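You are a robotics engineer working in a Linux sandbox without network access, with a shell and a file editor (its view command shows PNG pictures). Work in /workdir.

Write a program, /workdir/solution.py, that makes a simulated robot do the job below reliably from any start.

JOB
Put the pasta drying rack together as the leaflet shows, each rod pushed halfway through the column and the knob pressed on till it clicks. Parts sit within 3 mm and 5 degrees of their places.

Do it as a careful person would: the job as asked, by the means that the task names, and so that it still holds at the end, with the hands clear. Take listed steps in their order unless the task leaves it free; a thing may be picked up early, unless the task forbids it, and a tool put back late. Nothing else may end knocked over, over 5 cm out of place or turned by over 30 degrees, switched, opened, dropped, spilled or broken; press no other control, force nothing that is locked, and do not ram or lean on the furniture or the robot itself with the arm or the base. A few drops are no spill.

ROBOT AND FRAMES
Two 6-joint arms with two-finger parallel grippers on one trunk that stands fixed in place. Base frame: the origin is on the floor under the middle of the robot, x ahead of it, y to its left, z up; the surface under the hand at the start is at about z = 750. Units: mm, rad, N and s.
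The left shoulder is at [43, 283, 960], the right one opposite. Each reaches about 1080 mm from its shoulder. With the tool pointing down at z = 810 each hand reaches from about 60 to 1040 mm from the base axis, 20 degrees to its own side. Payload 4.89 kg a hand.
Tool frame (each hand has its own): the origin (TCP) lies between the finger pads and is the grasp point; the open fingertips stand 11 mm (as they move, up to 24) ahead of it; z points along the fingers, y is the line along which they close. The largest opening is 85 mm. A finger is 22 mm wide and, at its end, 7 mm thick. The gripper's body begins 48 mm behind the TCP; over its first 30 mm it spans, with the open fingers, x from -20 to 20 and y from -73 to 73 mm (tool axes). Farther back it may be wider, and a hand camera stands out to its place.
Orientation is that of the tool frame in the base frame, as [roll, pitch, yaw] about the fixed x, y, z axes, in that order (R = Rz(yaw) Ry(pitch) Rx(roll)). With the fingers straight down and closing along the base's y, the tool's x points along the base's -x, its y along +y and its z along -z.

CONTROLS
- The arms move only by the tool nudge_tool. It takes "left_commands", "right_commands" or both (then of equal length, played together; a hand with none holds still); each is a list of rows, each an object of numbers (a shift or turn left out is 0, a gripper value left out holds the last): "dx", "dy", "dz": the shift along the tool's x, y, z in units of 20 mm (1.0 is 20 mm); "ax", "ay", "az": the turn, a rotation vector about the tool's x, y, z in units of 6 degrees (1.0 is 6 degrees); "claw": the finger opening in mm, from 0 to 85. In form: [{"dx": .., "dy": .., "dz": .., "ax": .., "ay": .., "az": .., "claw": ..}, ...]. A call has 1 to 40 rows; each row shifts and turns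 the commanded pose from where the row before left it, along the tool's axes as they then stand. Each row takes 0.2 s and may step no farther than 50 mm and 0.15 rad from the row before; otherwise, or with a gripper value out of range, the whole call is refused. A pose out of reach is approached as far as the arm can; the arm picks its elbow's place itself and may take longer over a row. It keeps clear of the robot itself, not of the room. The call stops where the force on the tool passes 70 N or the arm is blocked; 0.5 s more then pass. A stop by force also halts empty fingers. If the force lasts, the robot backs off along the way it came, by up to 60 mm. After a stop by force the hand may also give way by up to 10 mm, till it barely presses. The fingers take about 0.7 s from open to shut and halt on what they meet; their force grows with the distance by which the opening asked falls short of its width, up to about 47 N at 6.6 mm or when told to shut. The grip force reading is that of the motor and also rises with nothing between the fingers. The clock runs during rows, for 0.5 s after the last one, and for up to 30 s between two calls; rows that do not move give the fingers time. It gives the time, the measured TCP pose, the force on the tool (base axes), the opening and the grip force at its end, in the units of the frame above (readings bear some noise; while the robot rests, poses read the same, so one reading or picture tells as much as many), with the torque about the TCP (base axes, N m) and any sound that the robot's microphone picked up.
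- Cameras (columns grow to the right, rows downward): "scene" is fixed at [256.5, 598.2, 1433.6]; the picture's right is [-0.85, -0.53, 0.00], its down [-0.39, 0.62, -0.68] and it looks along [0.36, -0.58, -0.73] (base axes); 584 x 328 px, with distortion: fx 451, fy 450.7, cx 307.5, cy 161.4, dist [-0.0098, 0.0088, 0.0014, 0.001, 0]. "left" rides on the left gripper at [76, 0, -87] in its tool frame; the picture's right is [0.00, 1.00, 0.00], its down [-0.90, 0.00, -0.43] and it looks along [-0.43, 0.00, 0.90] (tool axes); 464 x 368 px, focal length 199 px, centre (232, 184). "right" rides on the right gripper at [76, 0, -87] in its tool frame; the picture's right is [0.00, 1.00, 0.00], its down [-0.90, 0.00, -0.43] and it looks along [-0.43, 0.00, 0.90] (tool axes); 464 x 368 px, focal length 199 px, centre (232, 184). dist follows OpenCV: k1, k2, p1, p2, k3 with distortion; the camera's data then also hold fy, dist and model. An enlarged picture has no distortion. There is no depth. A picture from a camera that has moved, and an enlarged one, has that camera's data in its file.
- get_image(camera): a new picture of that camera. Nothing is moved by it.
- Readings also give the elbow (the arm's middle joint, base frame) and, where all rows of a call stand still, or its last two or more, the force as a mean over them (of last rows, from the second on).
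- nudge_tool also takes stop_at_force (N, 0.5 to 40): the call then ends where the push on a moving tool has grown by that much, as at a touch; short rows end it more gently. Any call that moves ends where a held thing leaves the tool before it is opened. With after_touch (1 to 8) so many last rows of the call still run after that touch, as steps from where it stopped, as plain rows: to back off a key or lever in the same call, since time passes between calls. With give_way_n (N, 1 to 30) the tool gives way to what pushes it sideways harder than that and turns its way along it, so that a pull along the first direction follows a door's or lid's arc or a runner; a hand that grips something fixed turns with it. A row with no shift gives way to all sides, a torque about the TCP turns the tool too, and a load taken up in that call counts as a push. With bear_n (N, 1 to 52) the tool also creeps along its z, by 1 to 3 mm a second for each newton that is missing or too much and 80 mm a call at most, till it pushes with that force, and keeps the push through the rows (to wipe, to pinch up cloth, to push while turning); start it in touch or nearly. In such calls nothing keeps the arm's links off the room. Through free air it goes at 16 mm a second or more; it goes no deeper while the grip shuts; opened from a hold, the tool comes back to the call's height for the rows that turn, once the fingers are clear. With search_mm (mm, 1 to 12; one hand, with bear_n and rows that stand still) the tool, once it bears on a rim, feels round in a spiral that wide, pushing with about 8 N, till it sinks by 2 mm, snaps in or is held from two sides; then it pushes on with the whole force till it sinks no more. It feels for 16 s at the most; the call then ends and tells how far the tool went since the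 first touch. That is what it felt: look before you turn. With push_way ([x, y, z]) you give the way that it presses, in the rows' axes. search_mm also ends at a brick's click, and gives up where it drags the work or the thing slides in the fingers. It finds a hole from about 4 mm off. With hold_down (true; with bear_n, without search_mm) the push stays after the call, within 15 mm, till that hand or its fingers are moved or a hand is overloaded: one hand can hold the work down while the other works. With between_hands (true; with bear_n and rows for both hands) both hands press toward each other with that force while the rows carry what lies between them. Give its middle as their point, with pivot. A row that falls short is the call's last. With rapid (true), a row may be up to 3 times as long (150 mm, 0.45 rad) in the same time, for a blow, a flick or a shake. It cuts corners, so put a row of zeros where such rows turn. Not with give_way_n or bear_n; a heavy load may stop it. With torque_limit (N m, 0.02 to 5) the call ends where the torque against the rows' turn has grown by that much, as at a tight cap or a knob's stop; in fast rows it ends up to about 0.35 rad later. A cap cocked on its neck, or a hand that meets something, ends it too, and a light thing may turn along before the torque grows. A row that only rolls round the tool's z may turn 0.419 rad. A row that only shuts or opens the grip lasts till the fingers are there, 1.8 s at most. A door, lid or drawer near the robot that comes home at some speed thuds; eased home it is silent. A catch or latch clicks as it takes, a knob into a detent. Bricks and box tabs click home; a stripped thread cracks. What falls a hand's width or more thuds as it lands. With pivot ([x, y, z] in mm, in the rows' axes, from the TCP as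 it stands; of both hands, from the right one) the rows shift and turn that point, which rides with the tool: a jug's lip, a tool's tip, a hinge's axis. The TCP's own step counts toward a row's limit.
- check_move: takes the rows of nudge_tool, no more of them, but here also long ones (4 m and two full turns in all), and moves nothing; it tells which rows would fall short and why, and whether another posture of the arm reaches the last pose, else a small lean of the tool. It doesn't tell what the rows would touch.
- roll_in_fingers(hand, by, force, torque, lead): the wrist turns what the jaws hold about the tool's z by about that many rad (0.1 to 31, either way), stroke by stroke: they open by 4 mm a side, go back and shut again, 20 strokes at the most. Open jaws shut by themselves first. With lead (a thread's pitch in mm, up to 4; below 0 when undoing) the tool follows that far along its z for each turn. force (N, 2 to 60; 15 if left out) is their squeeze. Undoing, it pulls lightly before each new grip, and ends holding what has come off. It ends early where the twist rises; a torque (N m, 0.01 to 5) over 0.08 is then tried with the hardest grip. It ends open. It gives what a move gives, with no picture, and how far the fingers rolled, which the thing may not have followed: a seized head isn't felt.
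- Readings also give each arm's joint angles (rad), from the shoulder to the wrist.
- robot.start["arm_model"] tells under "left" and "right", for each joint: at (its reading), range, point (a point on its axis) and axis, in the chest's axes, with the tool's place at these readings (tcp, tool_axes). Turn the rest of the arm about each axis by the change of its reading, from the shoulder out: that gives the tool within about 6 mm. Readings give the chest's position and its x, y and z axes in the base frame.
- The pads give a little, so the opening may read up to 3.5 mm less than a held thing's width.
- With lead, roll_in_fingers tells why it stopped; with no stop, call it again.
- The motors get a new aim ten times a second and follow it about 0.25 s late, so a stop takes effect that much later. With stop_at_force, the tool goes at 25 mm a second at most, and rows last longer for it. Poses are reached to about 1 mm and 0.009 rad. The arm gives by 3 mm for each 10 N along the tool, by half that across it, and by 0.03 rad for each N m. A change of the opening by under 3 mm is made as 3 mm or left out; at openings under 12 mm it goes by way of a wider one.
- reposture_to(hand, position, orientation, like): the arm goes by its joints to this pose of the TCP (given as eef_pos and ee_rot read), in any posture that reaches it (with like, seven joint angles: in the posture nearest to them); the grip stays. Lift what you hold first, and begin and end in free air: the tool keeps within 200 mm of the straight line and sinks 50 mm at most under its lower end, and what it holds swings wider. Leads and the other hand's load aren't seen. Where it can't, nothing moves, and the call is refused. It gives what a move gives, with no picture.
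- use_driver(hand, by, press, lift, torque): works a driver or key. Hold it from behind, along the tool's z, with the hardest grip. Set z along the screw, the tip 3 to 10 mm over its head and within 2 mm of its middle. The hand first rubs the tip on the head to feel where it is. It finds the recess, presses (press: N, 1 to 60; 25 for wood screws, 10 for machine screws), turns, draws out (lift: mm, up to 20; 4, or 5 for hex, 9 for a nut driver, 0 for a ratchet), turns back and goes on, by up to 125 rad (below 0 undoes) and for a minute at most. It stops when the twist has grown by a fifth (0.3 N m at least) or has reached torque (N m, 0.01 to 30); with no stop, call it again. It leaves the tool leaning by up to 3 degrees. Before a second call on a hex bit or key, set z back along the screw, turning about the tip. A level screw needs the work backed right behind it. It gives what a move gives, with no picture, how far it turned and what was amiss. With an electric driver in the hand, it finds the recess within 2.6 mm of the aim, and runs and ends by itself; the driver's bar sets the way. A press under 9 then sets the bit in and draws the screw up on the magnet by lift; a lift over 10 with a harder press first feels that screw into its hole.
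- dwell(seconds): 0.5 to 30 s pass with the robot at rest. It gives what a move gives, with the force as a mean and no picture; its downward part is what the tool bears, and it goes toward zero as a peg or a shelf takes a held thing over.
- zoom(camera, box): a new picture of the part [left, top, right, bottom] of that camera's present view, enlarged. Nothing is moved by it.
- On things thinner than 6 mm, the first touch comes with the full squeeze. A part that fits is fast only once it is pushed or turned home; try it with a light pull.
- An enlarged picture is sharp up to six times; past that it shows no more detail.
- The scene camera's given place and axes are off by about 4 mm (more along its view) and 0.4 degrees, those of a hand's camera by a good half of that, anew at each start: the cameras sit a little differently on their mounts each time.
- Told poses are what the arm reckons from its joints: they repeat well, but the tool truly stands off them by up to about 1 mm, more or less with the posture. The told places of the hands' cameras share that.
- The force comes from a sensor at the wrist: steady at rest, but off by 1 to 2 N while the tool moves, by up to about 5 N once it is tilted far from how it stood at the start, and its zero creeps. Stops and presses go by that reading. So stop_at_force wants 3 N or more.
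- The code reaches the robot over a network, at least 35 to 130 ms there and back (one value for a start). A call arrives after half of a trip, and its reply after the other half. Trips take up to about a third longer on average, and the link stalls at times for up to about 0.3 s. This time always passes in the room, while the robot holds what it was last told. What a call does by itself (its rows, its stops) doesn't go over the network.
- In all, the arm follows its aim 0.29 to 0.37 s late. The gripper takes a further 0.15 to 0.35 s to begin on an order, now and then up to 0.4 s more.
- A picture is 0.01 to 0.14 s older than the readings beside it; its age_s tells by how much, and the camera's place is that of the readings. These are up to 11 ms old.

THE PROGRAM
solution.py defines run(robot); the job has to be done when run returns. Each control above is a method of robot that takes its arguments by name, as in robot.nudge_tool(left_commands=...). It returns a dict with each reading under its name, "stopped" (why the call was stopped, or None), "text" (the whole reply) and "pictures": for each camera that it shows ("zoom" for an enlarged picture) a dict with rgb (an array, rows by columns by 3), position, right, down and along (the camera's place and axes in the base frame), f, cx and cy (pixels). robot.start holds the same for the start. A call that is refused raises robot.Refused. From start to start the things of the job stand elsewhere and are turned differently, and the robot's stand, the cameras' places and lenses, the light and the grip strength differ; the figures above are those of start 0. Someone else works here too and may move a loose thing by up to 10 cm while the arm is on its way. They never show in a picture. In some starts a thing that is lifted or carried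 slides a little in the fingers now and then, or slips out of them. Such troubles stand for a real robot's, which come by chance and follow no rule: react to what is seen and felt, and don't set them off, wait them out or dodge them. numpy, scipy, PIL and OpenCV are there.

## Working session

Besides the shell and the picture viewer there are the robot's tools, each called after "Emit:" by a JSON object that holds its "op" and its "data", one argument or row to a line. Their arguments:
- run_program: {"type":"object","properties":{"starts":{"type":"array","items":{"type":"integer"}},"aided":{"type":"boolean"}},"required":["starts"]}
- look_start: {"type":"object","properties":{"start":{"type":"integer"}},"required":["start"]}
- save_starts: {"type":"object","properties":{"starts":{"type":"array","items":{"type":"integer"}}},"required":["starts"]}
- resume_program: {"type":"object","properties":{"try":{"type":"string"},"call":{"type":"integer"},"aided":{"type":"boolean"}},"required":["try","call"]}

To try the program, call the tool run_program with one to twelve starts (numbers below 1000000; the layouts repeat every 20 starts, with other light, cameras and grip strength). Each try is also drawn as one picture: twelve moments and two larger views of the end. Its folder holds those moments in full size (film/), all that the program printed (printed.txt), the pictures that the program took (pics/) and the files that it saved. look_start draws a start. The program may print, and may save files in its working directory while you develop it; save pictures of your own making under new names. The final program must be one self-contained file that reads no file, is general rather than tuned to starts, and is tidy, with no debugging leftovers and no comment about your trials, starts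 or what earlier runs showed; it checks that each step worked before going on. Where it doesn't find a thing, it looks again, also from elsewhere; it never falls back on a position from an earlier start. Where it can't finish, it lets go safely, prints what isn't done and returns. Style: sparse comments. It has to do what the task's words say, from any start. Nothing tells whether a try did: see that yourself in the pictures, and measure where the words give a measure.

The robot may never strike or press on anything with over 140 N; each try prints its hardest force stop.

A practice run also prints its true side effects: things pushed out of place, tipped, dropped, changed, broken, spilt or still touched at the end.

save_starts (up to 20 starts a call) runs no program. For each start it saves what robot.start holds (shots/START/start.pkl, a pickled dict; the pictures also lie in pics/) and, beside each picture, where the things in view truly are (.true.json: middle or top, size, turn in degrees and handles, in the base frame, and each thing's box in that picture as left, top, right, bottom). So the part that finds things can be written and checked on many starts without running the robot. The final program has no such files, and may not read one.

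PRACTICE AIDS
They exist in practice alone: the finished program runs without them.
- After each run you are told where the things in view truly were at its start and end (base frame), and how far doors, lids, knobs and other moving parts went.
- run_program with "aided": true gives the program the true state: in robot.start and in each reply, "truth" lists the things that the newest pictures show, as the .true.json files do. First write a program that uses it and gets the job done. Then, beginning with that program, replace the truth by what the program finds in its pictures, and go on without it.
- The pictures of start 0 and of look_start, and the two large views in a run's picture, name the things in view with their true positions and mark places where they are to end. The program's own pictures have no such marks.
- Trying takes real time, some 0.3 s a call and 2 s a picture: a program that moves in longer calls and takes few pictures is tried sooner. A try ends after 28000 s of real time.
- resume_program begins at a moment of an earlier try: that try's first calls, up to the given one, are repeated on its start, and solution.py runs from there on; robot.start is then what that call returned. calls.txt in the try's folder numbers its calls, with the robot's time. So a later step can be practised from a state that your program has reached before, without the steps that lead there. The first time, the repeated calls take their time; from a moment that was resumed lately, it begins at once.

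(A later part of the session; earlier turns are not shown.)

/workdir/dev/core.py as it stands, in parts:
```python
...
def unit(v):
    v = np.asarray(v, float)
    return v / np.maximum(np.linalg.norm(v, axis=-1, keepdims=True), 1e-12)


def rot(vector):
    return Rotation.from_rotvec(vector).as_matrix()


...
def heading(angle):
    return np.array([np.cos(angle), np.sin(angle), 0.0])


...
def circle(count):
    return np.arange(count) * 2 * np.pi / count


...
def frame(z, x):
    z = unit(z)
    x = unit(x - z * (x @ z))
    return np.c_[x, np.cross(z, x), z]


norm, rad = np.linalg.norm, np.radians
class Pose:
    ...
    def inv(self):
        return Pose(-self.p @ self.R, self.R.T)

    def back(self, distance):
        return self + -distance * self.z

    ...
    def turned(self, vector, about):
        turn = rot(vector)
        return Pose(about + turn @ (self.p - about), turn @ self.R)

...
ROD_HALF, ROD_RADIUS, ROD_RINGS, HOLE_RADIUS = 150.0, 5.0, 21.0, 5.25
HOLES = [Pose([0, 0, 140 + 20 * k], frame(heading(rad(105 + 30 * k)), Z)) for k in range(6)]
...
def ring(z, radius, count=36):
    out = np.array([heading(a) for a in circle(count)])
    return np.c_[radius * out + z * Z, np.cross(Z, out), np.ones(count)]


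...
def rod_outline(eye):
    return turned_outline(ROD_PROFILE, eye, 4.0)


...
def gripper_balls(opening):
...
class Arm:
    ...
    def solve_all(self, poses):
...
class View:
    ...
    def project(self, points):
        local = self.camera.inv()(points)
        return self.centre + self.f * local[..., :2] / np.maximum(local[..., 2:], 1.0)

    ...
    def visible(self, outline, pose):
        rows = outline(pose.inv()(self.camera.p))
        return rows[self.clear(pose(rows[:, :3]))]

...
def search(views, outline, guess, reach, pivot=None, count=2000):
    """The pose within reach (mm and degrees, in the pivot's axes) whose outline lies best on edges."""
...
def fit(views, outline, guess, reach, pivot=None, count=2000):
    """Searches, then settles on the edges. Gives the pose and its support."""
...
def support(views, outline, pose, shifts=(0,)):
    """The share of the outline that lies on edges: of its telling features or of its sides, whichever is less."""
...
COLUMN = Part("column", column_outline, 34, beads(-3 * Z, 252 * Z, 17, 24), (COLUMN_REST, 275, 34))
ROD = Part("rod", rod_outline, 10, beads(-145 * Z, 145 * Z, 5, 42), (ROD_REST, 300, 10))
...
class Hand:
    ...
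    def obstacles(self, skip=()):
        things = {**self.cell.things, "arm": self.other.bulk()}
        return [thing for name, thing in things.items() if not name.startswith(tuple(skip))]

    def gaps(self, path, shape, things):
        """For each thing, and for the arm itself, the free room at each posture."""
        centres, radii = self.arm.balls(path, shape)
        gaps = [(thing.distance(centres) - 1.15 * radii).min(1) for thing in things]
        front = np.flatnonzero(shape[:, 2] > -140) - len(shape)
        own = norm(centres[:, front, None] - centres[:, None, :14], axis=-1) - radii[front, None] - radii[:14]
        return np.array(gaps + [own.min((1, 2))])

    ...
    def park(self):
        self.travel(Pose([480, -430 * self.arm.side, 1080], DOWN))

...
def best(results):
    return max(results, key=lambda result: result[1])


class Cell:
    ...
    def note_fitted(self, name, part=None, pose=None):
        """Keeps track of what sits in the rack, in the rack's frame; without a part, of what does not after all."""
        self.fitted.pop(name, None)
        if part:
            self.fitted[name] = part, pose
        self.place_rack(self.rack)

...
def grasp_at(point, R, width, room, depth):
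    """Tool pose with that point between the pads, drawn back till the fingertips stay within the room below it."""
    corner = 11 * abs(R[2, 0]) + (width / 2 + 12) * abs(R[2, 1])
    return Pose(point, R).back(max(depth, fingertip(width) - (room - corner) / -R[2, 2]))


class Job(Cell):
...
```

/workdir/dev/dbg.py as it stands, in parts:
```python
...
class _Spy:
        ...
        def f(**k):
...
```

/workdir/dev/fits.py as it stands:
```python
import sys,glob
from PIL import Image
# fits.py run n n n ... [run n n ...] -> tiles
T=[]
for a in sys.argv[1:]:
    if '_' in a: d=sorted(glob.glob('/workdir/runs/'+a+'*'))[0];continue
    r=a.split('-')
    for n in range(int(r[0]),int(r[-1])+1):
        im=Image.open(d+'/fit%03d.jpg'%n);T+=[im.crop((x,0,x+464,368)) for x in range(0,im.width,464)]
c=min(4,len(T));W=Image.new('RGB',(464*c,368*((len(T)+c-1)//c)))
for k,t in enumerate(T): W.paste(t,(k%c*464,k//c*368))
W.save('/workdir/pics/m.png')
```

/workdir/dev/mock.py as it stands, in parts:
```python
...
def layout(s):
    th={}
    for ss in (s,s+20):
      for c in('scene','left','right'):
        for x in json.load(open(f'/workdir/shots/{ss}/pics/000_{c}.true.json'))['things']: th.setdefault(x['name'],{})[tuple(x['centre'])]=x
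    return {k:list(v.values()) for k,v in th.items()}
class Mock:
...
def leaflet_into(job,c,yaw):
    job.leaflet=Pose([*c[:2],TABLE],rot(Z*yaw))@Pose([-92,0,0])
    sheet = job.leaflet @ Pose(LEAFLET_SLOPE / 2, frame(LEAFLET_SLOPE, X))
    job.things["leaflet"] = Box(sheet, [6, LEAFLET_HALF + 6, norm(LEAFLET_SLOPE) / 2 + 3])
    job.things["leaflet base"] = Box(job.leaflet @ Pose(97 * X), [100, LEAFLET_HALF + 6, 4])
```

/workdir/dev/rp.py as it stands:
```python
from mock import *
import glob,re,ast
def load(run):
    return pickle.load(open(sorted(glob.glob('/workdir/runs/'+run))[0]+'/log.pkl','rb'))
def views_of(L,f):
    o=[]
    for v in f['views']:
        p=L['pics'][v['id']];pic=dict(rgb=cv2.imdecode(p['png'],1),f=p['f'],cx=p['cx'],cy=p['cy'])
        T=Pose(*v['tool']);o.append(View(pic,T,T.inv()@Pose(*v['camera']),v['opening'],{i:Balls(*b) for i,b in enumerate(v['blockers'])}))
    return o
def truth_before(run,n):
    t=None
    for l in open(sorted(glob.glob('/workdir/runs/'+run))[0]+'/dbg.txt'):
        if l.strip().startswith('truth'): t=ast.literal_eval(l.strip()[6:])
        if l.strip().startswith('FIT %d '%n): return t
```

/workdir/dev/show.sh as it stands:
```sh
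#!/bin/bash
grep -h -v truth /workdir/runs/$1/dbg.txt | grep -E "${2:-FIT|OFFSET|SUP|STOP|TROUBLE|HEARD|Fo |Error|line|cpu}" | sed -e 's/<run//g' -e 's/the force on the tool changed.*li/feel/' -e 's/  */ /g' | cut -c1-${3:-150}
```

View /workdir/pics/m.png

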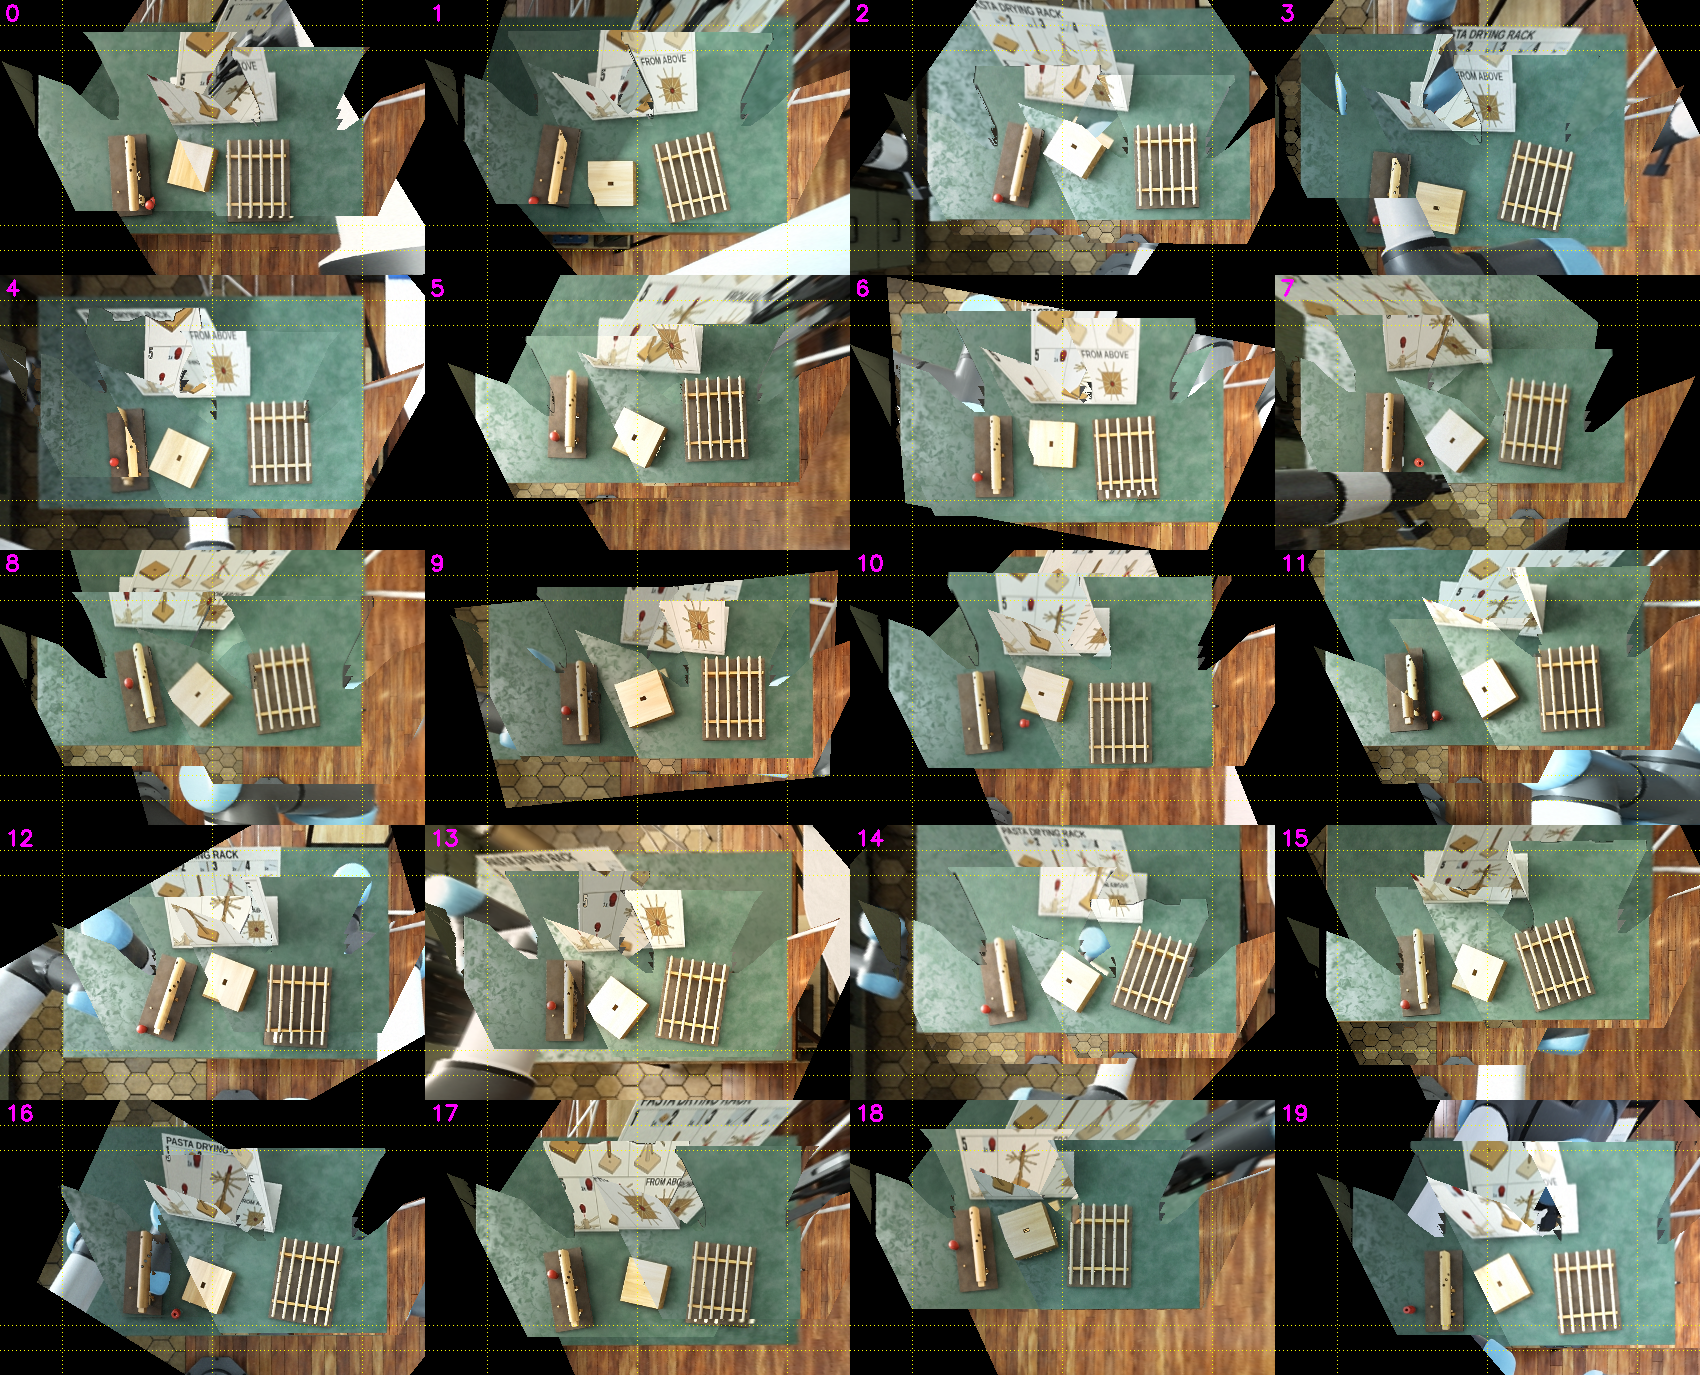

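```bash
cd /workdir/dev && cat > k59.py <<'E'
from mock import *
job=Job(Mock(19));leaflet_into(job,[855,-150],rad(3))
job.rack=Pose([562,-71,774],rot(Z*rad(28)))
job.note_fitted('column',COLUMN,Pose())
for k in range(6): job.note_fitted(f'rod {k+1}',ROD,HOLES[k])
job.left.park();job.right.park()
knob=Pose([719,-218,769])
for hand in (job.left,job.right):
  names=list(job.things)+['arm','own']
  for turn in circle(8):
    R=frame(-Z,heading(turn));g=grasp_at(knob.p,R,32,17,9)
    path=hand.arm.solve_all([g.back(60),g+Z,g+55*Z])
    if path is None: print('unreach');continue
    G=hand.gaps(path,gripper_balls(50),hand.obstacles()).min(1)
    print(hand.name,[(n,int(x)) for n,x in zip(names,G) if x<10])
E
python3 k59.py; ./show.sh 015_start47 'insert_column|set_down|ready_knob' 160 | sed -n '8,70p'; ./show.sh 015_start50 '^2[2-5][0-9] |FIT (5[5-9]|6[0-9])' 160
```

```text
unreach
unreach
unreach
unreach
unreach
unreach
unreach
unreach
unreach
right [('table', 6), ('fitted rod 1', -1), ('fitted rod 6', -38)]
right [('table', 6), ('leaflet', 4), ('fitted rod 2', -3), ('fitted rod 6', -38)]
right [('table', 6), ('fitted rod 1', -8), ('fitted rod 6', -38)]
right [('table', 6), ('fitted rod 6', -38)]
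right [('table', 6), ('fitted rod 1', -1), ('fitted rod 6', -38)]
right [('table', 6), ('leaflet', 4), ('fitted rod 6', -38)]
right [('table', 6), ('fitted rod 6', -38)]
 SUP take<insert_column<stand_column column q=0.62
19 t=37 L slide<take<insert_column n=4 [650.9, 397.6, 821.8] F [0.4, 0.4, -0.2] w 52.5 
20 t=39 L slide<take<insert_column n=10 [631.1, 399.4, 788.2] F [0.6, 0.3, -0.8] w 52.5 
21 t=41 L claw<take<insert_column n=3 [631.1, 399.1, 788.4] F [0.8, -0.2, -0.4] w 33.3 
22 t=44 L slide<take<insert_column n=9 [631.0, 399.4, 843.6] F [0.6, 0.7, -3.0] w 33.3 
23 t=52 L travel<insert_column<stand_column n=35 [630.9, 122.3, 921.4] F [0.4, 3.6, -2.6] w 33.3 
24 t=56 R travel<peer<insert_column n=19 [719.2, -30.2, 979.6] F [-0.8, -1.1, -0.1] w 85.2 Fo [0.7, 3.1, -2.8] 
 FIT 9 measure_held<insert_column<stand_column column q=0.71 d [-0.2 -0. 1.3 0.3 -0.9 0.4] at [627. 116. 828.7] z [0.005, 0.016, 1.0]
 FIT 10 insert_column<stand_column<attempt foot q=0.99 d [-0.7 -0.4 0. 0. 0. 0.1] at [629.4 118.9 774. ] z [-0.0, 0.0, 1.0]
27 t=59 L slide<insert_column<stand_column n=5 [632.3, 124.0, 892.0] F [0.7, 3.2, -3.0] w 33.3 
28 t=61 L slide<insert_column<stand_column n=18 [632.3, 123.6, 883.6] F [0.7, 2.8, -0.9] w 33.3 STOP stopped in row 8 (left hand): feel 
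29 t=62 L slide<insert_column<stand_column n=3 [632.2, 123.6, 891.4] F [0.2, 3.4, -3.8] w 33.3 
30 t=64 L slide<bring<insert_column n=3 [634.0, 124.2, 892.2] F [-0.1, 3.5, -3.6] w 33.3 
31 t=65 L slide<bring<insert_column n=3 [635.0, 124.3, 892.0] F [0.1, 3.3, -3.2] w 33.3 
32 t=67 L slide<insert_column<stand_column n=18 [635.0, 124.2, 885.9] F [0.6, 2.5, -0.5] w 33.3 STOP stopped in row 6 (left hand): feel 
33 t=68 L slide<insert_column<stand_column n=3 [634.9, 124.3, 892.0] F [0.1, 3.4, -3.2] w 33.3 
34 t=70 L slide<bring<insert_column n=3 [634.1, 126.8, 892.1] F [0.6, 2.9, -3.4] w 33.3 
35 t=72 L slide<insert_column<stand_column n=18 [634.3, 126.7, 886.0] F [0.2, 3.2, 0.1] w 33.3 STOP stopped in row 6 (left hand): feel 
36 t=73 L slide<insert_column<stand_column n=3 [634.3, 126.5, 891.9] F [0.7, 3.3, -3.9] w 33.3 
37 t=74 L slide<bring<insert_column n=3 [632.2, 127.2, 892.1] F [0.6, 3.3, -3.5] w 33.3 
38 t=76 L slide<bring<insert_column n=3 [631.2, 126.7, 891.9] F [0.7, 3.7, -2.9] w 33.3 
39 t=78 L slide<insert_column<stand_column n=18 [631.4, 126.3, 886.2] F [0.0, 2.8, -0.9] w 33.3 STOP stopped in row 6 (left hand): feel 
40 t=79 L slide<insert_column<stand_column n=3 [631.4, 126.2, 891.7] F [1.1, 3.3, -3.4] w 33.3 
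41 t=80 L slide<bring<insert_column n=3 [630.6, 124.9, 891.4] F [0.5, 3.8, -3.2] w 33.3 
42 t=82 L slide<bring<insert_column n=3 [629.7, 124.4, 892.1] F [0.4, 3.1, -3.2] w 33.3 
43 t=84 L slide<insert_column<stand_column n=18 [629.8, 124.3, 886.2] F [-0.1, 2.8, -0.9] w 33.3 STOP stopped in row 6 (left hand): feel 
44 t=85 L slide<insert_column<stand_column n=3 [629.8, 124.3, 891.9] F [0.4, 3.6, -3.6] w 33.3 
45 t=87 L slide<bring<insert_column n=3 [630.8, 123.3, 891.9] F [0.4, 3.3, -3.1] w 33.3 
46 t=88 L slide<bring<insert_column n=3 [632.1, 122.8, 891.7] F [0.6, 3.5, -3.1] w 33.3 
47 t=89 L slide<bring<insert_column n=3 [631.2, 122.3, 892.5] F [0.4, 3.6, -2.7] w 33.3 
48 t=91 L slide<insert_column<stand_column n=18 [630.8, 122.1, 886.2] F [0.6, 3.3, -0.4] w 33.3 STOP stopped in row 6 (left hand): feel 
49 t=93 L slide<insert_column<stand_column n=3 [630.9, 122.1, 891.8] F [0.4, 3.3, -3.6] w 33.3 
50 t=94 L slide<bring<insert_column n=3 [633.6, 122.9, 892.2] F [0.7, 3.6, -3.0] w 33.3 
51 t=98 L slide<insert_column<stand_column n=18 [633.4, 123.2, 866.4] F [0.2, 3.2, 0.7] w 33.3 STOP stopped in row 14 (left hand): the force on the tool changed
52 t=99 L claw<release<insert_column n=3 [633.6, 122.3, 866.3] F [0.4, 3.2, -1.2] w 51.9 
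53 t=102 L slide<release<insert_column n=7 [661.0, 166.2, 897.0] F [0.3, 2.8, -2.1] w 51.9 
 FIT 12 study_knob<locate<ready_knob knob q=0.94 d [-0. 0.2 0.2 -0. -0. -0. ] at [553. 280.1 763.4] z [0.0, -0.0, -1.0]
63 t=123 L claw<take<ready_knob n=3 [552.6, 330.2, 906.4] F [0.7, 2.1, -0.8] w 50.1 
64 t=128 L travel<take<ready_knob n=21 [502.9, 246.7, 812.8] F [-0.8, -0.4, 1.5] w 50.1 
 FIT 13 take<ready_knob<attempt knob q=0.95 d [ 0. 0.5 0.1 0. -0. -0.2] at [553.3 279.7 763.5] z [0.0, -0.0, -1.0]
 SUP take<ready_knob<attempt knob q=0.94
66 t=130 L slide<take<ready_knob n=4 [515.9, 254.7, 800.0] F [-0.5, -0.3, 1.5] w 50.1 
67 t=133 L slide<take<ready_knob n=11 [542.5, 272.0, 774.6] F [-1.0, -0.6, 1.4] w 50.1 
68 t=135 L claw<take<ready_knob n=3 [542.4, 272.0, 774.7] F [-1.1, -0.5, 1.9] w 31.5 
69 t=138 L slide<take<ready_knob n=9 [542.2, 271.9, 829.3] F [-0.7, -0.2, 1.3] w 31.5 
 FIT 14 measure_held<ready_knob<attempt knob q=0.97 d [ 0.1 0.5 0.6 -0.4 0.7 -0. ] at [553.9 279.5 817.8] z [0.013, 0.003, -1.0]
71 t=146 L travel<set_down<ready_knob n=34 [639.6, 608.6, 831.7] F [-0.1, 2.8, -0.1] w 31.5 
72 t=148 L slide<set_down<ready_knob n=6 [639.7, 608.2, 794.8] F [-0.6, 2.1, -0.2] w 31.5 
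73 t=150 L slide<set_down<ready_knob n=10 [639.9, 608.3, 777.3] F [0.3, 2.2, 0.2] w 31.5 STOP stopped in row 10 (left hand): the force on the tool changed by as
74 t=152 L claw<release<set_down n=3 [639.9, 608.3, 777.3] F [-0.2, 2.6, -0.2] w 50.4 
75 t=154 L slide<release<set_down n=7 [607.1, 641.1, 815.5] F [-0.3, 2.4, -0.9] w 50.4 
 FIT 15 study_knob<locate<ready_knob knob q=0.66 d [ 0.2 -0.1 -0.1 -0. -0. 0.9] at [651.2 602.1 766.6] z [0.705, -0.687, 0.174]
82 t=168 L claw<take<ready_knob n=3 [648.8, 652.1, 907.2] F [0.4, 2.0, -1.1] w 50.4 
83 t=172 L travel<take<ready_knob n=19 [685.0, 568.1, 822.6] F [0.4, -0.9, 0.5] w 50.4 
 FIT 16 take<ready_knob<attempt knob q=0.72 d [ 0.3 -0.2 -0.7 -0. -0. 0.5] at [651.2 601.7 765.9] z [0.711, -0.682, 0.174]
 SUP take<ready_knob<attempt knob q=0.84
85 t=174 L slide<take<ready_knob n=4 [675.8, 576.3, 806.8] F [0.6, -1.0, 0.2] w 50.4 
86 t=177 L slide<take<ready_knob n=11 [657.2, 595.4, 776.3] F [0.7, -1.3, 0.0] w 50.4 
87 t=179 L claw<take<ready_knob n=3 [657.2, 595.4, 776.4] F [0.5, -1.3, 1.0] w 31.5 
88 t=182 L slide<take<ready_knob n=9 [657.0, 595.6, 831.3] F [0.1, -1.0, -0.9] w 31.5 
 FIT 17 measure_held<ready_knob<attempt knob q=0.81 d [-1. -0.3 2.5 0.9 5.6 -0.7] at [650. 602.4 818.4] z [0.733, -0.676, 0.076]
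90 t=184 L travel<set_down<ready_knob n=26 [626.4, 611.4, 863.5] F [0.3, 0.3, -0.9] w 0.0 STOP stopped in row 10 (left hand): the held thing left the tool; the 
 TROUBLE ('the knob is not in the fingers',) check_grip<travel<set_down
 FIT 55 insert_rod<thread_rod<attempt column q=0.96 d [-0.1 -1. 1.1 0.1 0. 0. ] at [720.4 63.9 773.9] z [0.0, 0.0, 1.0]
 FIT 56 rod_offset<inspect<centre_rod column q=0.59 d [-0.8 -0.4 -0.7 -0.3 -0.3 0. ] at [720.3 63.6 773.3] z [0.006, 0.003, 1.0]
 FIT 57 rod_offset<inspect<centre_rod r q=0.93 d [ 0.3 -0. -0. 0.4 -0.4 0. ] at [721.1 65.2 993.6] z [-0.469, 0.883, -0.006]
 FIT 58 study_rod<locate<fetch_rod rod q=0.99 d [-0.2 0.7 -0.4 0. -0. -0. ] at [ 610.6 -328.5 774.8] z [1.0, 0.009, -0.0]
 FIT 59 take<fetch_rod<insert_rod rod q=0.98 d [-0.2 -0.1 0. -0. -0.2 0. ] at [ 610.5 -328.5 775.1] z [1.0, 0.01, 0.004]
220 t=475 L claw<unsteady<steady n=3 [723.3, 69.3, 1044.9] F [0.0, 3.6, 2.9] w 50.1 
221 t=477 L slide<unsteady<steady n=7 [735.4, 102.5, 1092.1] F [-0.3, 3.1, 2.7] w 50.1 
222 t=480 L travel<steady<with_pinch n=12 [713.3, 84.0, 1100.4] F [1.4, 1.2, 1.4] w 50.1 
 FIT 60 steady<with_pinch<insert_rod column q=0.64 d [ 0.4 -0.4 0.5 0. 0. 0.1] at [721.2 63.1 774.5] z [-0.0, -0.0, 1.0]
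224 t=482 L slide<steady<with_pinch n=5 [716.8, 75.3, 1072.6] F [0.9, 0.9, 1.9] w 50.1 
225 t=484 L slide<steady<with_pinch n=8 [719.7, 66.1, 1046.5] F [1.1, 1.0, 1.9] w 50.1 
226 t=486 L claw<steady<with_pinch n=3 [719.7, 66.0, 1046.5] F [1.3, 0.9, 2.1] w 33.6 
227 t=495 R travel<insert_rod<thread_rod n=36 [488.2, 204.5, 1024.1] F [-0.7, -1.6, 0.8] w 9.6 
 FIT 61 measure_held<insert_rod<thread_rod rod q=0.65 d [-0.5 -1.3 -2.4 0.3 -0.8 0.5] at [ 544.6 172. 1016.8] z [0.836, -0.548, 0.011]
 FIT 62 measure_held<insert_rod<thread_rod rod q=0.60 d [ 0. 0.4 0.1 -0.2 0.1 -0.3] at [ 545. 172.6 1017.1] z [0.839, -0.544, 0.013]
 FIT 63 insert_rod<thread_rod<attempt column q=0.54 d [ 0.3 0.6 0. -0. 0. -0. ] at [721.5 62.9 774.3] z [0.0, 0.0, 1.0]
230 t=498 R slide<insert_rod<thread_rod n=5 [518.3, 186.4, 1023.0] F [-1.2, -1.3, 1.0] w 9.6 
231 t=499 R slide<bring<insert_rod n=3 [518.1, 186.4, 1020.9] F [-0.8, -1.1, 1.4] w 9.6 
232 t=500 R slide<insert_rod<thread_rod n=12 [524.5, 182.8, 1021.3] F [-1.6, -0.9, 0.8] w 9.6 STOP stopped in row 5 (right hand): the force on the tool changed 
233 t=504 R slide<insert_rod<thread_rod n=11 [488.1, 204.3, 1023.9] F [-0.2, -1.4, 0.5] w 9.6 
234 t=505 L claw<unsteady<back_out n=3 [721.7, 64.7, 1046.3] F [1.3, 1.3, 1.3] w 50.1 
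235 t=507 L slide<unsteady<back_out n=7 [715.4, 83.2, 1100.3] F [1.3, 1.0, 1.1] w 50.1 
236 t=510 L travel<steady<with_pinch n=6 [714.3, 84.3, 1101.9] F [1.5, 0.5, 1.0] w 50.1 
 FIT 64 steady<with_pinch<insert_rod column q=0.64 d [0.3 0.3 0.5 0. 0. 0.1] at [721.9 63. 774.5] z [-0.0, -0.0, 1.0]
238 t=512 L slide<steady<with_pinch n=5 [718.7, 74.2, 1072.5] F [1.3, 1.0, 1.7] w 50.1 
239 t=514 L slide<steady<with_pinch n=8 [721.3, 65.8, 1046.6] F [1.1, 1.1, 1.9] w 50.1 
240 t=516 L claw<steady<with_pinch n=3 [721.3, 65.8, 1046.7] F [0.8, 0.9, 2.2] w 33.6 
241 t=518 R travel<insert_rod<thread_rod n=6 [489.7, 205.0, 1022.0] F [-0.5, -1.5, 0.8] w 9.6 
 FIT 65 measure_held<insert_rod<thread_rod rod q=0.69 d [ 0.7 -0.4 0.9 0.1 0.8 0.3] at [ 546.9 174.1 1012.4] z [0.846, -0.533, -0.011]
 FIT 66 measure_held<insert_rod<thread_rod rod q=0.67 d [ 0.1 -0.2 -0. 0.1 0.1 0.1] at [ 546.7 173.9 1012.1] z [0.845, -0.534, -0.013]
 FIT 67 insert_rod<thread_rod<attempt column q=0.66 d [ 0.4 -0.3 0.7 1.1 -0. -0. ] at [722.5 63.3 774.4] z [0.0, -0.0, 1.0]
244 t=520 R slide<insert_rod<thread_rod n=5 [516.5, 182.8, 1024.2] F [-1.2, -1.2, 0.4] w 9.6 
245 t=522 R slide<bring<insert_rod n=3 [516.6, 182.7, 1023.2] F [-1.3, -1.6, 0.5] w 9.6 
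246 t=523 R slide<insert_rod<thread_rod n=12 [525.6, 177.8, 1023.5] F [-1.6, -0.1, 0.8] w 9.6 STOP stopped in row 6 (right hand): the force on the tool changed 
247 t=526 R slide<insert_rod<thread_rod n=12 [489.1, 205.0, 1022.1] F [-0.2, -1.5, 0.6] w 9.6 
248 t=528 L claw<unsteady<back_out n=3 [724.5, 63.8, 1046.8] F [1.1, 1.5, 1.1] w 50.1 
249 t=530 L slide<unsteady<back_out n=7 [717.2, 83.9, 1101.8] F [1.2, 1.2, 0.9] w 50.1 
250 t=538 R travel<set_down<put_back n=32 [546.4, -328.6, 840.0] F [-0.6, -1.3, 1.1] w 9.6 
251 t=540 R slide<set_down<put_back n=6 [546.5, -328.6, 802.6] F [-0.3, -1.4, 1.0] w 9.6 
252 t=542 R slide<set_down<put_back n=10 [546.2, -328.6, 786.9] F [0.4, -1.4, 2.5] w 9.6 STOP stopped in row 9 (right hand): the force on the tool changed by as
253 t=544 R claw<release<set_down n=3 [546.2, -328.6, 786.9] F [-0.5, -0.9, 1.2] w 27.9 
254 t=546 R slide<release<set_down n=7 [515.1, -328.9, 838.3] F [-0.4, -1.2, 0.6] w 27.9 
255 t=550 R travel<park<attempt n=14 [477.4, -429.6, 1079.5] F [0.4, -0.1, -0.4] w 27.9 
256 t=554 L travel<peer<send_to_look n=16 [683.7, 19.0, 1096.8] F [0.9, -0.8, -1.2] w 50.1 
257 t=556 L claw<peer<send_to_look n=3 [683.6, 19.1, 1096.8] F [0.6, -0.8, -1.2] w 84.9 
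 FIT 68 study_foot<locate<find_rack foot q=0.98 d [ 3.2 -0.2 0. 0. -0. -0.2] at [722.6 63.5 774. ] z [-0.0, -0.0, 1.0]
259 t=559 R travel<peer<send_to_look n=12 [652.7, -371.6, 1095.6] F [-0.2, 0.2, -0.4] w 27.9 
 FIT 69 study_rod<locate<fetch_rod rod q=0.99 d [-0.2 1.1 -0.7 0. -0. -0. ] at [ 612.1 -329.6 774.8] z [1.0, 0.009, -0.0]
```

```bash
cd /workdir/dev && python3 fits.py 015_start50 62-63 66-67 55; python3 - <<'E'
import pickle,numpy as np
s=pickle.load(open('/workdir/shots/0/start.pkl','rb'));print(np.array(s['arm_model']['left']['range']).T)
E
```

```text
[[-2.96706 -1.65806  0.       0.03491 -1.15192 -2.96706 -3.05433]
 [ 2.96706  1.95477  0.       2.86234  4.76475  2.96706  3.05433]]
```

View /workdir/pics/m.png

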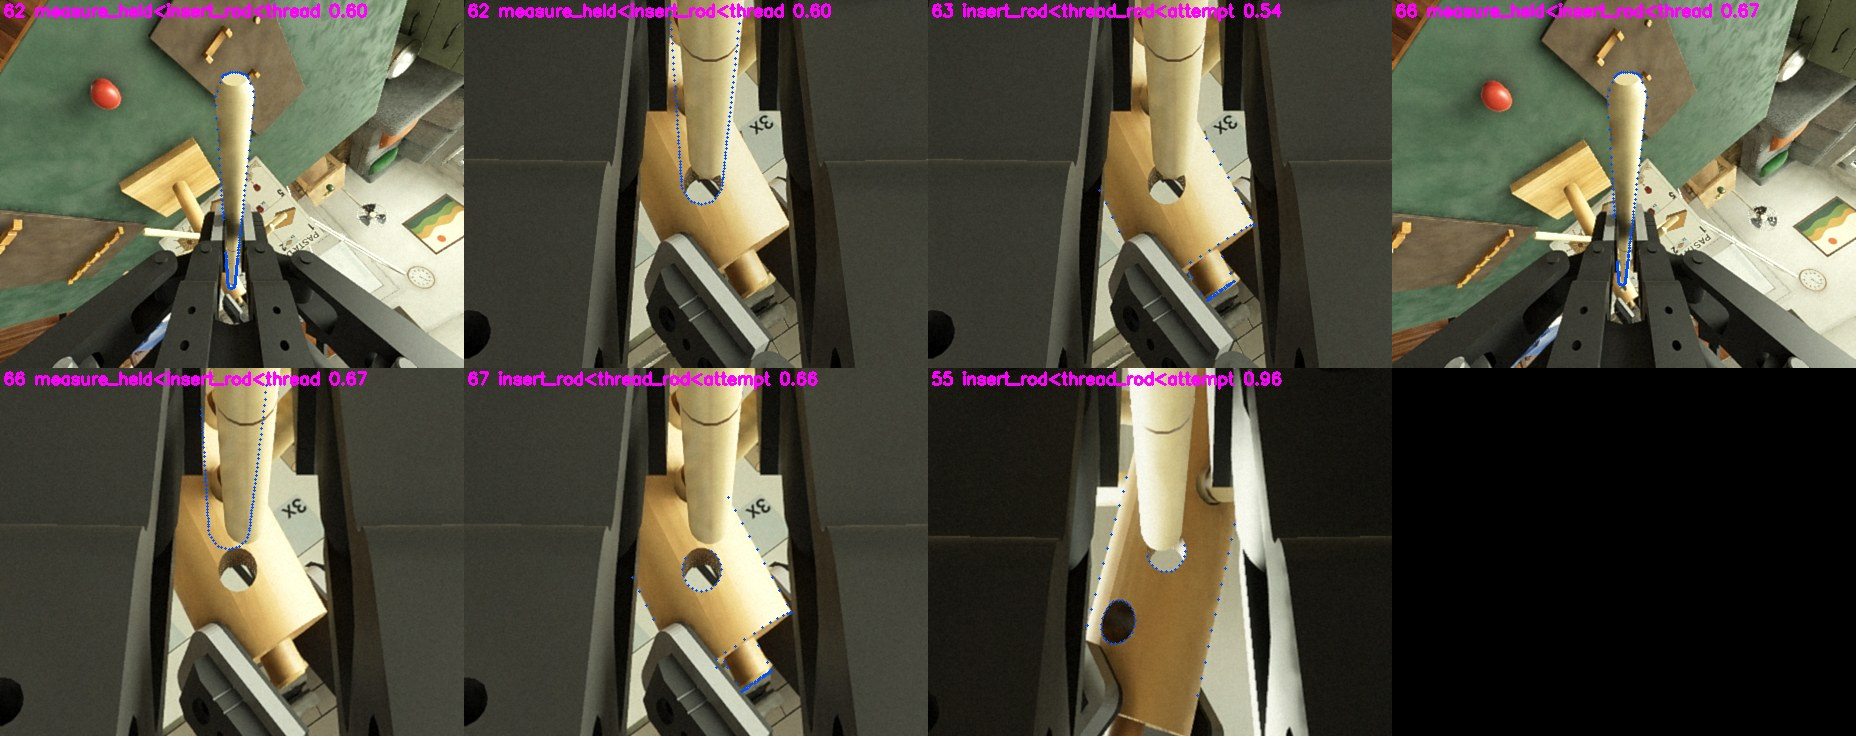

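```bash
cd /workdir/dev
cat > h1.py <<'E'
from rp import *
from PIL import Image
from multiprocessing import Pool
def ringed_outline(eye):
    rings = np.vstack([ring(side * ROD_RINGS, ROD_RADIUS) for side in (-1, 1)])
    return np.vstack([rod_outline(eye), rings[unit(rings[:, :2]) @ unit(eye[:2]) > 0.5]])
def one(a):
    run,i=a;L=load(run);f0=L['fits'][i-1];f=L['fits'][i]
    wide,close=views_of(L,f);T=wide.tool
    held=T.inv()@Pose(*f0['guess']);held=Pose(held.p*[1,0,1],frame(held.z*[1,0,1],-Z))
    res=[search([wide],rod_outline,(T@held).turned(T.y*rad(a),T(12*Z)),(15,0,10,0,8,0),T.back(-12),1500) for a in (0,12,24,36,48,-12,-24,-36)]
    g=best(res)[0]
    w,qw=fit([wide],rod_outline,g,(3,0,3,0,2,0),T.back(-12))
    c,qc=fit([close],ringed_outline,w,(0,0.5,3,0.6,2,0),w.back(ROD_HALF))
    old=Pose(*f['got']);tip=lambda P:T.inv()(P(150*Z))
    im=close.rgb.astype(np.uint8).copy()
    for u in close.project(c(close.visible(ringed_outline,c)[:,:3])): cv2.circle(im,(int(round(u[0])),int(round(u[1]))),1,(0,80,255),-1)
    cv2.putText(im,'%s %d %.2f'%(run[-2:],f['n'],qc),(150,16),0,.55,(255,0,255),2)
    return '%s %d old q %.2f close %.2f | wide %.2f close %.2f plain %.2f pitch %.1f'%(run,f['n'],f['q'],support([close],rod_outline,old),qw,qc,support([close],rod_outline,c),np.degrees(np.arcsin((T.inv()@c).z[2]))),old.inv()(c(150*Z))-150*Z,tip(c),qc,im[:,140:330]
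A=[]
for d in sorted(glob.glob('/workdir/runs/01[3-5]*')):
    r=d.split('/')[-1];L=load(r)
    A+=[(r,i) for i,f in enumerate(L['fits']) if f['where'].startswith('measure_held<insert_rod') and len(f['views'])==2]
with Pool() as P: R=P.map(one,A)
for r in R:
    if r[3]<0.75 or norm(r[1][:2])>0.8: print(*r[:3])
print(len(R),np.percentile([r[3] for r in R],[10,50,90]))
R.sort(key=lambda r:r[3]);Image.fromarray(np.hstack([r[4] for r in R[:10]])).save('/workdir/pics/m.png')
E
time python3 h1.py
python3 - <<'E'
import sys;sys.path.insert(0,'/workdir/dev')
from mock import *
for s in (0,1,3,14):
    L=layout(s);b=L['rod board'][0];B=Pose(b['centre'],rot(Z*rad(b['yaw'])))
    print(sorted(B.inv()(r['centre']).round().tolist() for r in L['drying rod']))
E
```

```text
014_start4 19 old q 0.81 close 0.94 | wide 0.81 close 0.72 plain 0.94 pitch 29.8 [ 0.05  0.02 -0.17] [-181.23   -0.09  117.87]
015_start41 46 old q 0.92 close 1.00 | wide 0.84 close 0.99 plain 0.99 pitch 30.8 [-0.9   0.02  2.59] [-182.67   -0.18  122.44]
015_start42 38 old q 0.82 close 0.71 | wide 0.84 close 0.62 plain 0.65 pitch 30.1 [ 0.01  0.03 -0.59] [-181.51    0.15  118.12]
015_start43 44 old q 0.82 close 0.82 | wide 0.78 close 0.69 plain 0.82 pitch 30.0 [ 0.18  0.04 -1.39] [-179.98   -0.08  117.62]
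015_start45 17 old q 0.63 close 0.59 | wide 0.83 close 0.41 plain 0.59 pitch 29.2 [ 0.06  0.01 -0.12] [-182.88    0.41  117.09]
015_start45 61 old q 0.46 close 0.60 | wide 0.34 close 0.39 plain 0.54 pitch 40.9 [ 0.21  0.12 -8.28] [-166.33   -0.04  140.05]
015_start45 65 old q 0.39 close 0.60 | wide 0.31 close 0.42 plain 0.64 pitch 40.2 [ 0.1   0.6  -7.95] [-168.82   -0.78  137.56]
015_start47 26 old q 0.79 close 0.82 | wide 0.78 close 0.66 plain 0.82 pitch 30.1 [0.02 0.01 0.11] [-181.28   -0.29  118.18]
015_start47 33 old q 0.72 close 0.71 | wide 0.70 close 0.55 plain 0.71 pitch 30.0 [ 0.14  0.01 -1.2 ] [-180.82   -0.14  118.37]
015_start50 34 old q 0.56 close 0.71 | wide 0.47 close 0.50 plain 0.71 pitch 30.4 [ 0.3   0.01 -2.68] [-181.2    -0.06  118.62]
015_start50 44 old q 0.67 close 0.65 | wide 0.70 close 0.45 plain 0.65 pitch 29.6 [ 0.76 -0.   -1.07] [-179.84   -0.84  117.89]
015_start50 62 old q 0.60 close 0.75 | wide 0.47 close 0.72 plain 0.53 pitch 29.9 [-5.55 -1.76  2.75] [-182.81   -0.04  119.09]
015_start50 66 old q 0.67 close 0.41 | wide 0.57 close 0.93 plain 0.93 pitch 30.3 [-1.17 -3.92 -0.  ] [-180.23   -0.06  117.64]
015_start59 60 old q 0.68 close 0.59 | wide 0.93 close 0.59 plain 0.59 pitch 30.0 [ 0.04  0.   -0.94] [-181.61   -0.05  117.15]
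50 [0.55 0.9  1.  ]
[[-101.0, 1.0, 12.0], [-61.0, 0.0, 12.0], [-21.0, 0.0, 12.0], [19.0, -0.0, 12.0], [59.0, -1.0, 12.0], [99.0, -1.0, 12.0]]
[[-101.0, -0.0, 12.0], [-61.0, -0.0, 12.0], [-21.0, -0.0, 12.0], [19.0, -0.0, 12.0], [59.0, -0.0, 12.0], [99.0, -0.0, 12.0]]
[[-100.0, -2.0, 12.0], [-60.0, -1.0, 12.0], [-20.0, -1.0, 12.0], [20.0, -1.0, 12.0], [59.0, 0.0, 12.0], [99.0, 0.0, 12.0]]
[[-100.0, -1.0, 12.0], [-60.0, -1.0, 12.0], [-21.0, 0.0, 12.0], [19.0, 0.0, 12.0], [59.0, 0.0, 12.0], [99.0, 0.0, 12.0]]
real	0m13.548s
user	0m21.150s
sys	0m1.617s
```

View /workdir/pics/m.png

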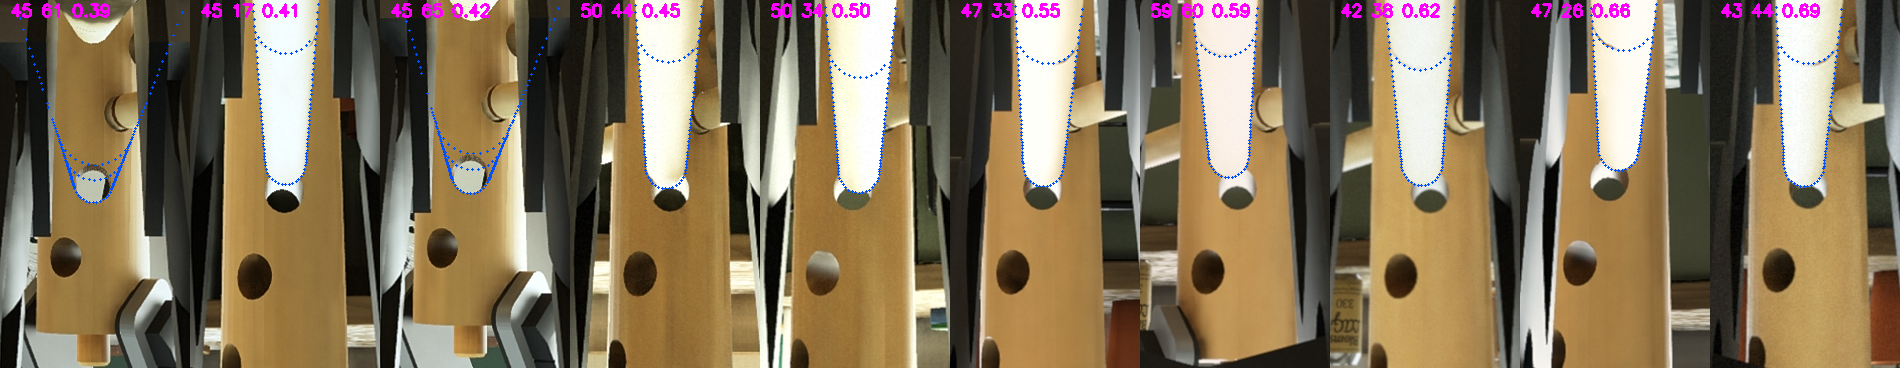

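```bash
cd /workdir/dev && cat > h2.py <<'E'
from rp import *
from PIL import Image
L=load('015_start45');ims=[]
for f in L['fits']:
    if f['where'].startswith('measure_held<insert_rod') and len(f['views'])==1 and f['n']>57:
        wide,=views_of(L,f);T=wide.tool
        held=Pose([-52,0,42],frame(np.array([-.866,0,.5]),-Z))
        res=[search([wide],rod_outline,(T@held).turned(T.y*rad(a),T(12*Z)),(15,0,10,0,8,0),T.back(-12),1500) for a in (0,12,24,36,-12,-24,-36,-48,-60,-72)]
        print(f['n'],[round(r[1],2) for r in res],[round(support([wide],rod_outline,r[0]),2) for r in res])
        g=best(res)[0]
        w,qw=fit([wide],rod_outline,g,(3,0,3,0,2,0),T.back(-12));h=T.inv()@w;print(qw,h.p,h.z,T.z)
        im=cv2.resize(wide.rgb.astype(np.uint8),None,fx=2,fy=2)
        for u in wide.project(w(wide.visible(rod_outline,w)[:,:3]))*2+.5: cv2.circle(im,(int(round(u[0])),int(round(u[1]))),1,(0,80,255),-1)
        ims.append(im[:,200:730])
Image.fromarray(np.hstack(ims)).save('/workdir/pics/m.png')
E
python3 h2.py; ./show.sh 015_start45 '^2[12][0-9] ' 120
```

```text
58 [np.float64(0.48), np.float64(0.51), np.float64(0.56), np.float64(0.22), np.float64(0.43), np.float64(0.36), np.float64(0.2), np.float64(0.23), np.float64(0.2), np.float64(0.2)] [0.26, 0.22, 0.12, 0.2, 0.23, 0.35, 0.29, 0.2, 0.15, 0.18]
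0.2158273381294964 [-46.8    0.    68.01] [-0.67  0.    0.74] [ 0.47  0.16 -0.87]
59 [np.float64(0.5), np.float64(0.55), np.float64(0.59), np.float64(0.26), np.float64(0.46), np.float64(0.4), np.float64(0.26), np.float64(0.22), np.float64(0.2), np.float64(0.19)] [0.29, 0.21, 0.2, 0.31, 0.25, 0.35, 0.31, 0.18, 0.11, 0.25]
0.22535211267605634 [-41.65  -0.    73.48] [-0.63 -0.    0.77] [ 0.54  0.18 -0.82]
60 [np.float64(0.57), np.float64(0.56), np.float64(0.63), np.float64(0.21), np.float64(0.4), np.float64(0.35), np.float64(0.28), np.float64(0.26), np.float64(0.34), np.float64(0.36)] [0.38, 0.37, 0.15, 0.2, 0.25, 0.22, 0.27, 0.28, 0.34, 0.24]
0.5035971223021583 [-50.09   0.    71.53] [-0.67  0.    0.74] [ 0.62  0.21 -0.76]
64 [np.float64(0.53), np.float64(0.55), np.float64(0.57), np.float64(0.22), np.float64(0.42), np.float64(0.35), np.float64(0.28), np.float64(0.25), np.float64(0.33), np.float64(0.34)] [0.36, 0.35, 0.28, 0.23, 0.29, 0.19, 0.21, 0.3, 0.29, 0.2]
0.5073529411764706 [-49.64   0.    70.65] [-0.67  0.    0.74] [ 0.61  0.21 -0.76]
210 t=458 R travel<take<fetch_rod n=20 [624.1, -372.9, 836.5] F [0.7, -1.6, 0.5] w 28.0 
212 t=460 R slide<take<fetch_rod n=4 [634.1, -372.8, 819.7] F [0.1, -1.5, 0.4] w 28.0 
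213 t=463 R slide<take<fetch_rod n=10 [655.7, -371.7, 785.5] F [-0.1, -1.6, 0.8] w 28.0 
214 t=465 R claw<take<fetch_rod n=3 [655.6, -371.7, 785.5] F [-0.3, -1.6, 1.1] w 9.5 
215 t=467 R slide<take<fetch_rod n=9 [655.4, -371.6, 840.1] F [-0.2, -1.8, 0.2] w 9.5 
216 t=473 R travel<insert_rod<thread_rod n=24 [380.7, -94.3, 1002.9] F [0.5, -1.9, 0.1] w 9.5 
218 t=475 R travel<insert_rod<thread_rod n=7 [370.6, -96.9, 986.1] F [0.7, -1.7, 0.7] w 9.5 
220 t=478 R travel<insert_rod<thread_rod n=7 [370.4, -96.9, 993.1] F [0.9, -2.2, 0.6] w 9.5 
223 t=480 R slide<insert_rod<thread_rod n=5 [402.6, -85.5, 991.6] F [0.1, -1.7, 1.0] w 9.5 
224 t=481 R slide<bring<insert_rod n=3 [404.1, -86.4, 993.8] F [-0.1, -2.1, 0.3] w 9.5 
225 t=482 R slide<bring<insert_rod n=3 [402.8, -86.6, 993.7] F [0.2, -1.4, 0.7] w 9.5 
226 t=484 R slide<bring<insert_rod n=3 [402.6, -85.6, 992.5] F [-0.1, -1.7, 0.3] w 9.5 
227 t=486 R slide<insert_rod<thread_rod n=12 [420.9, -79.7, 993.6] F [0.4, -1.9, 0.2] w 9.5 STOP stopped in row 6 (right
228 t=489 R slide<insert_rod<thread_rod n=13 [369.9, -97.2, 992.7] F [0.6, -1.9, 0.8] w 9.5 
229 t=491 L claw<unsteady<back_out n=3 [646.1, 1.1, 1043.4] F [-0.6, 1.5, 0.9] w 50.5 
```

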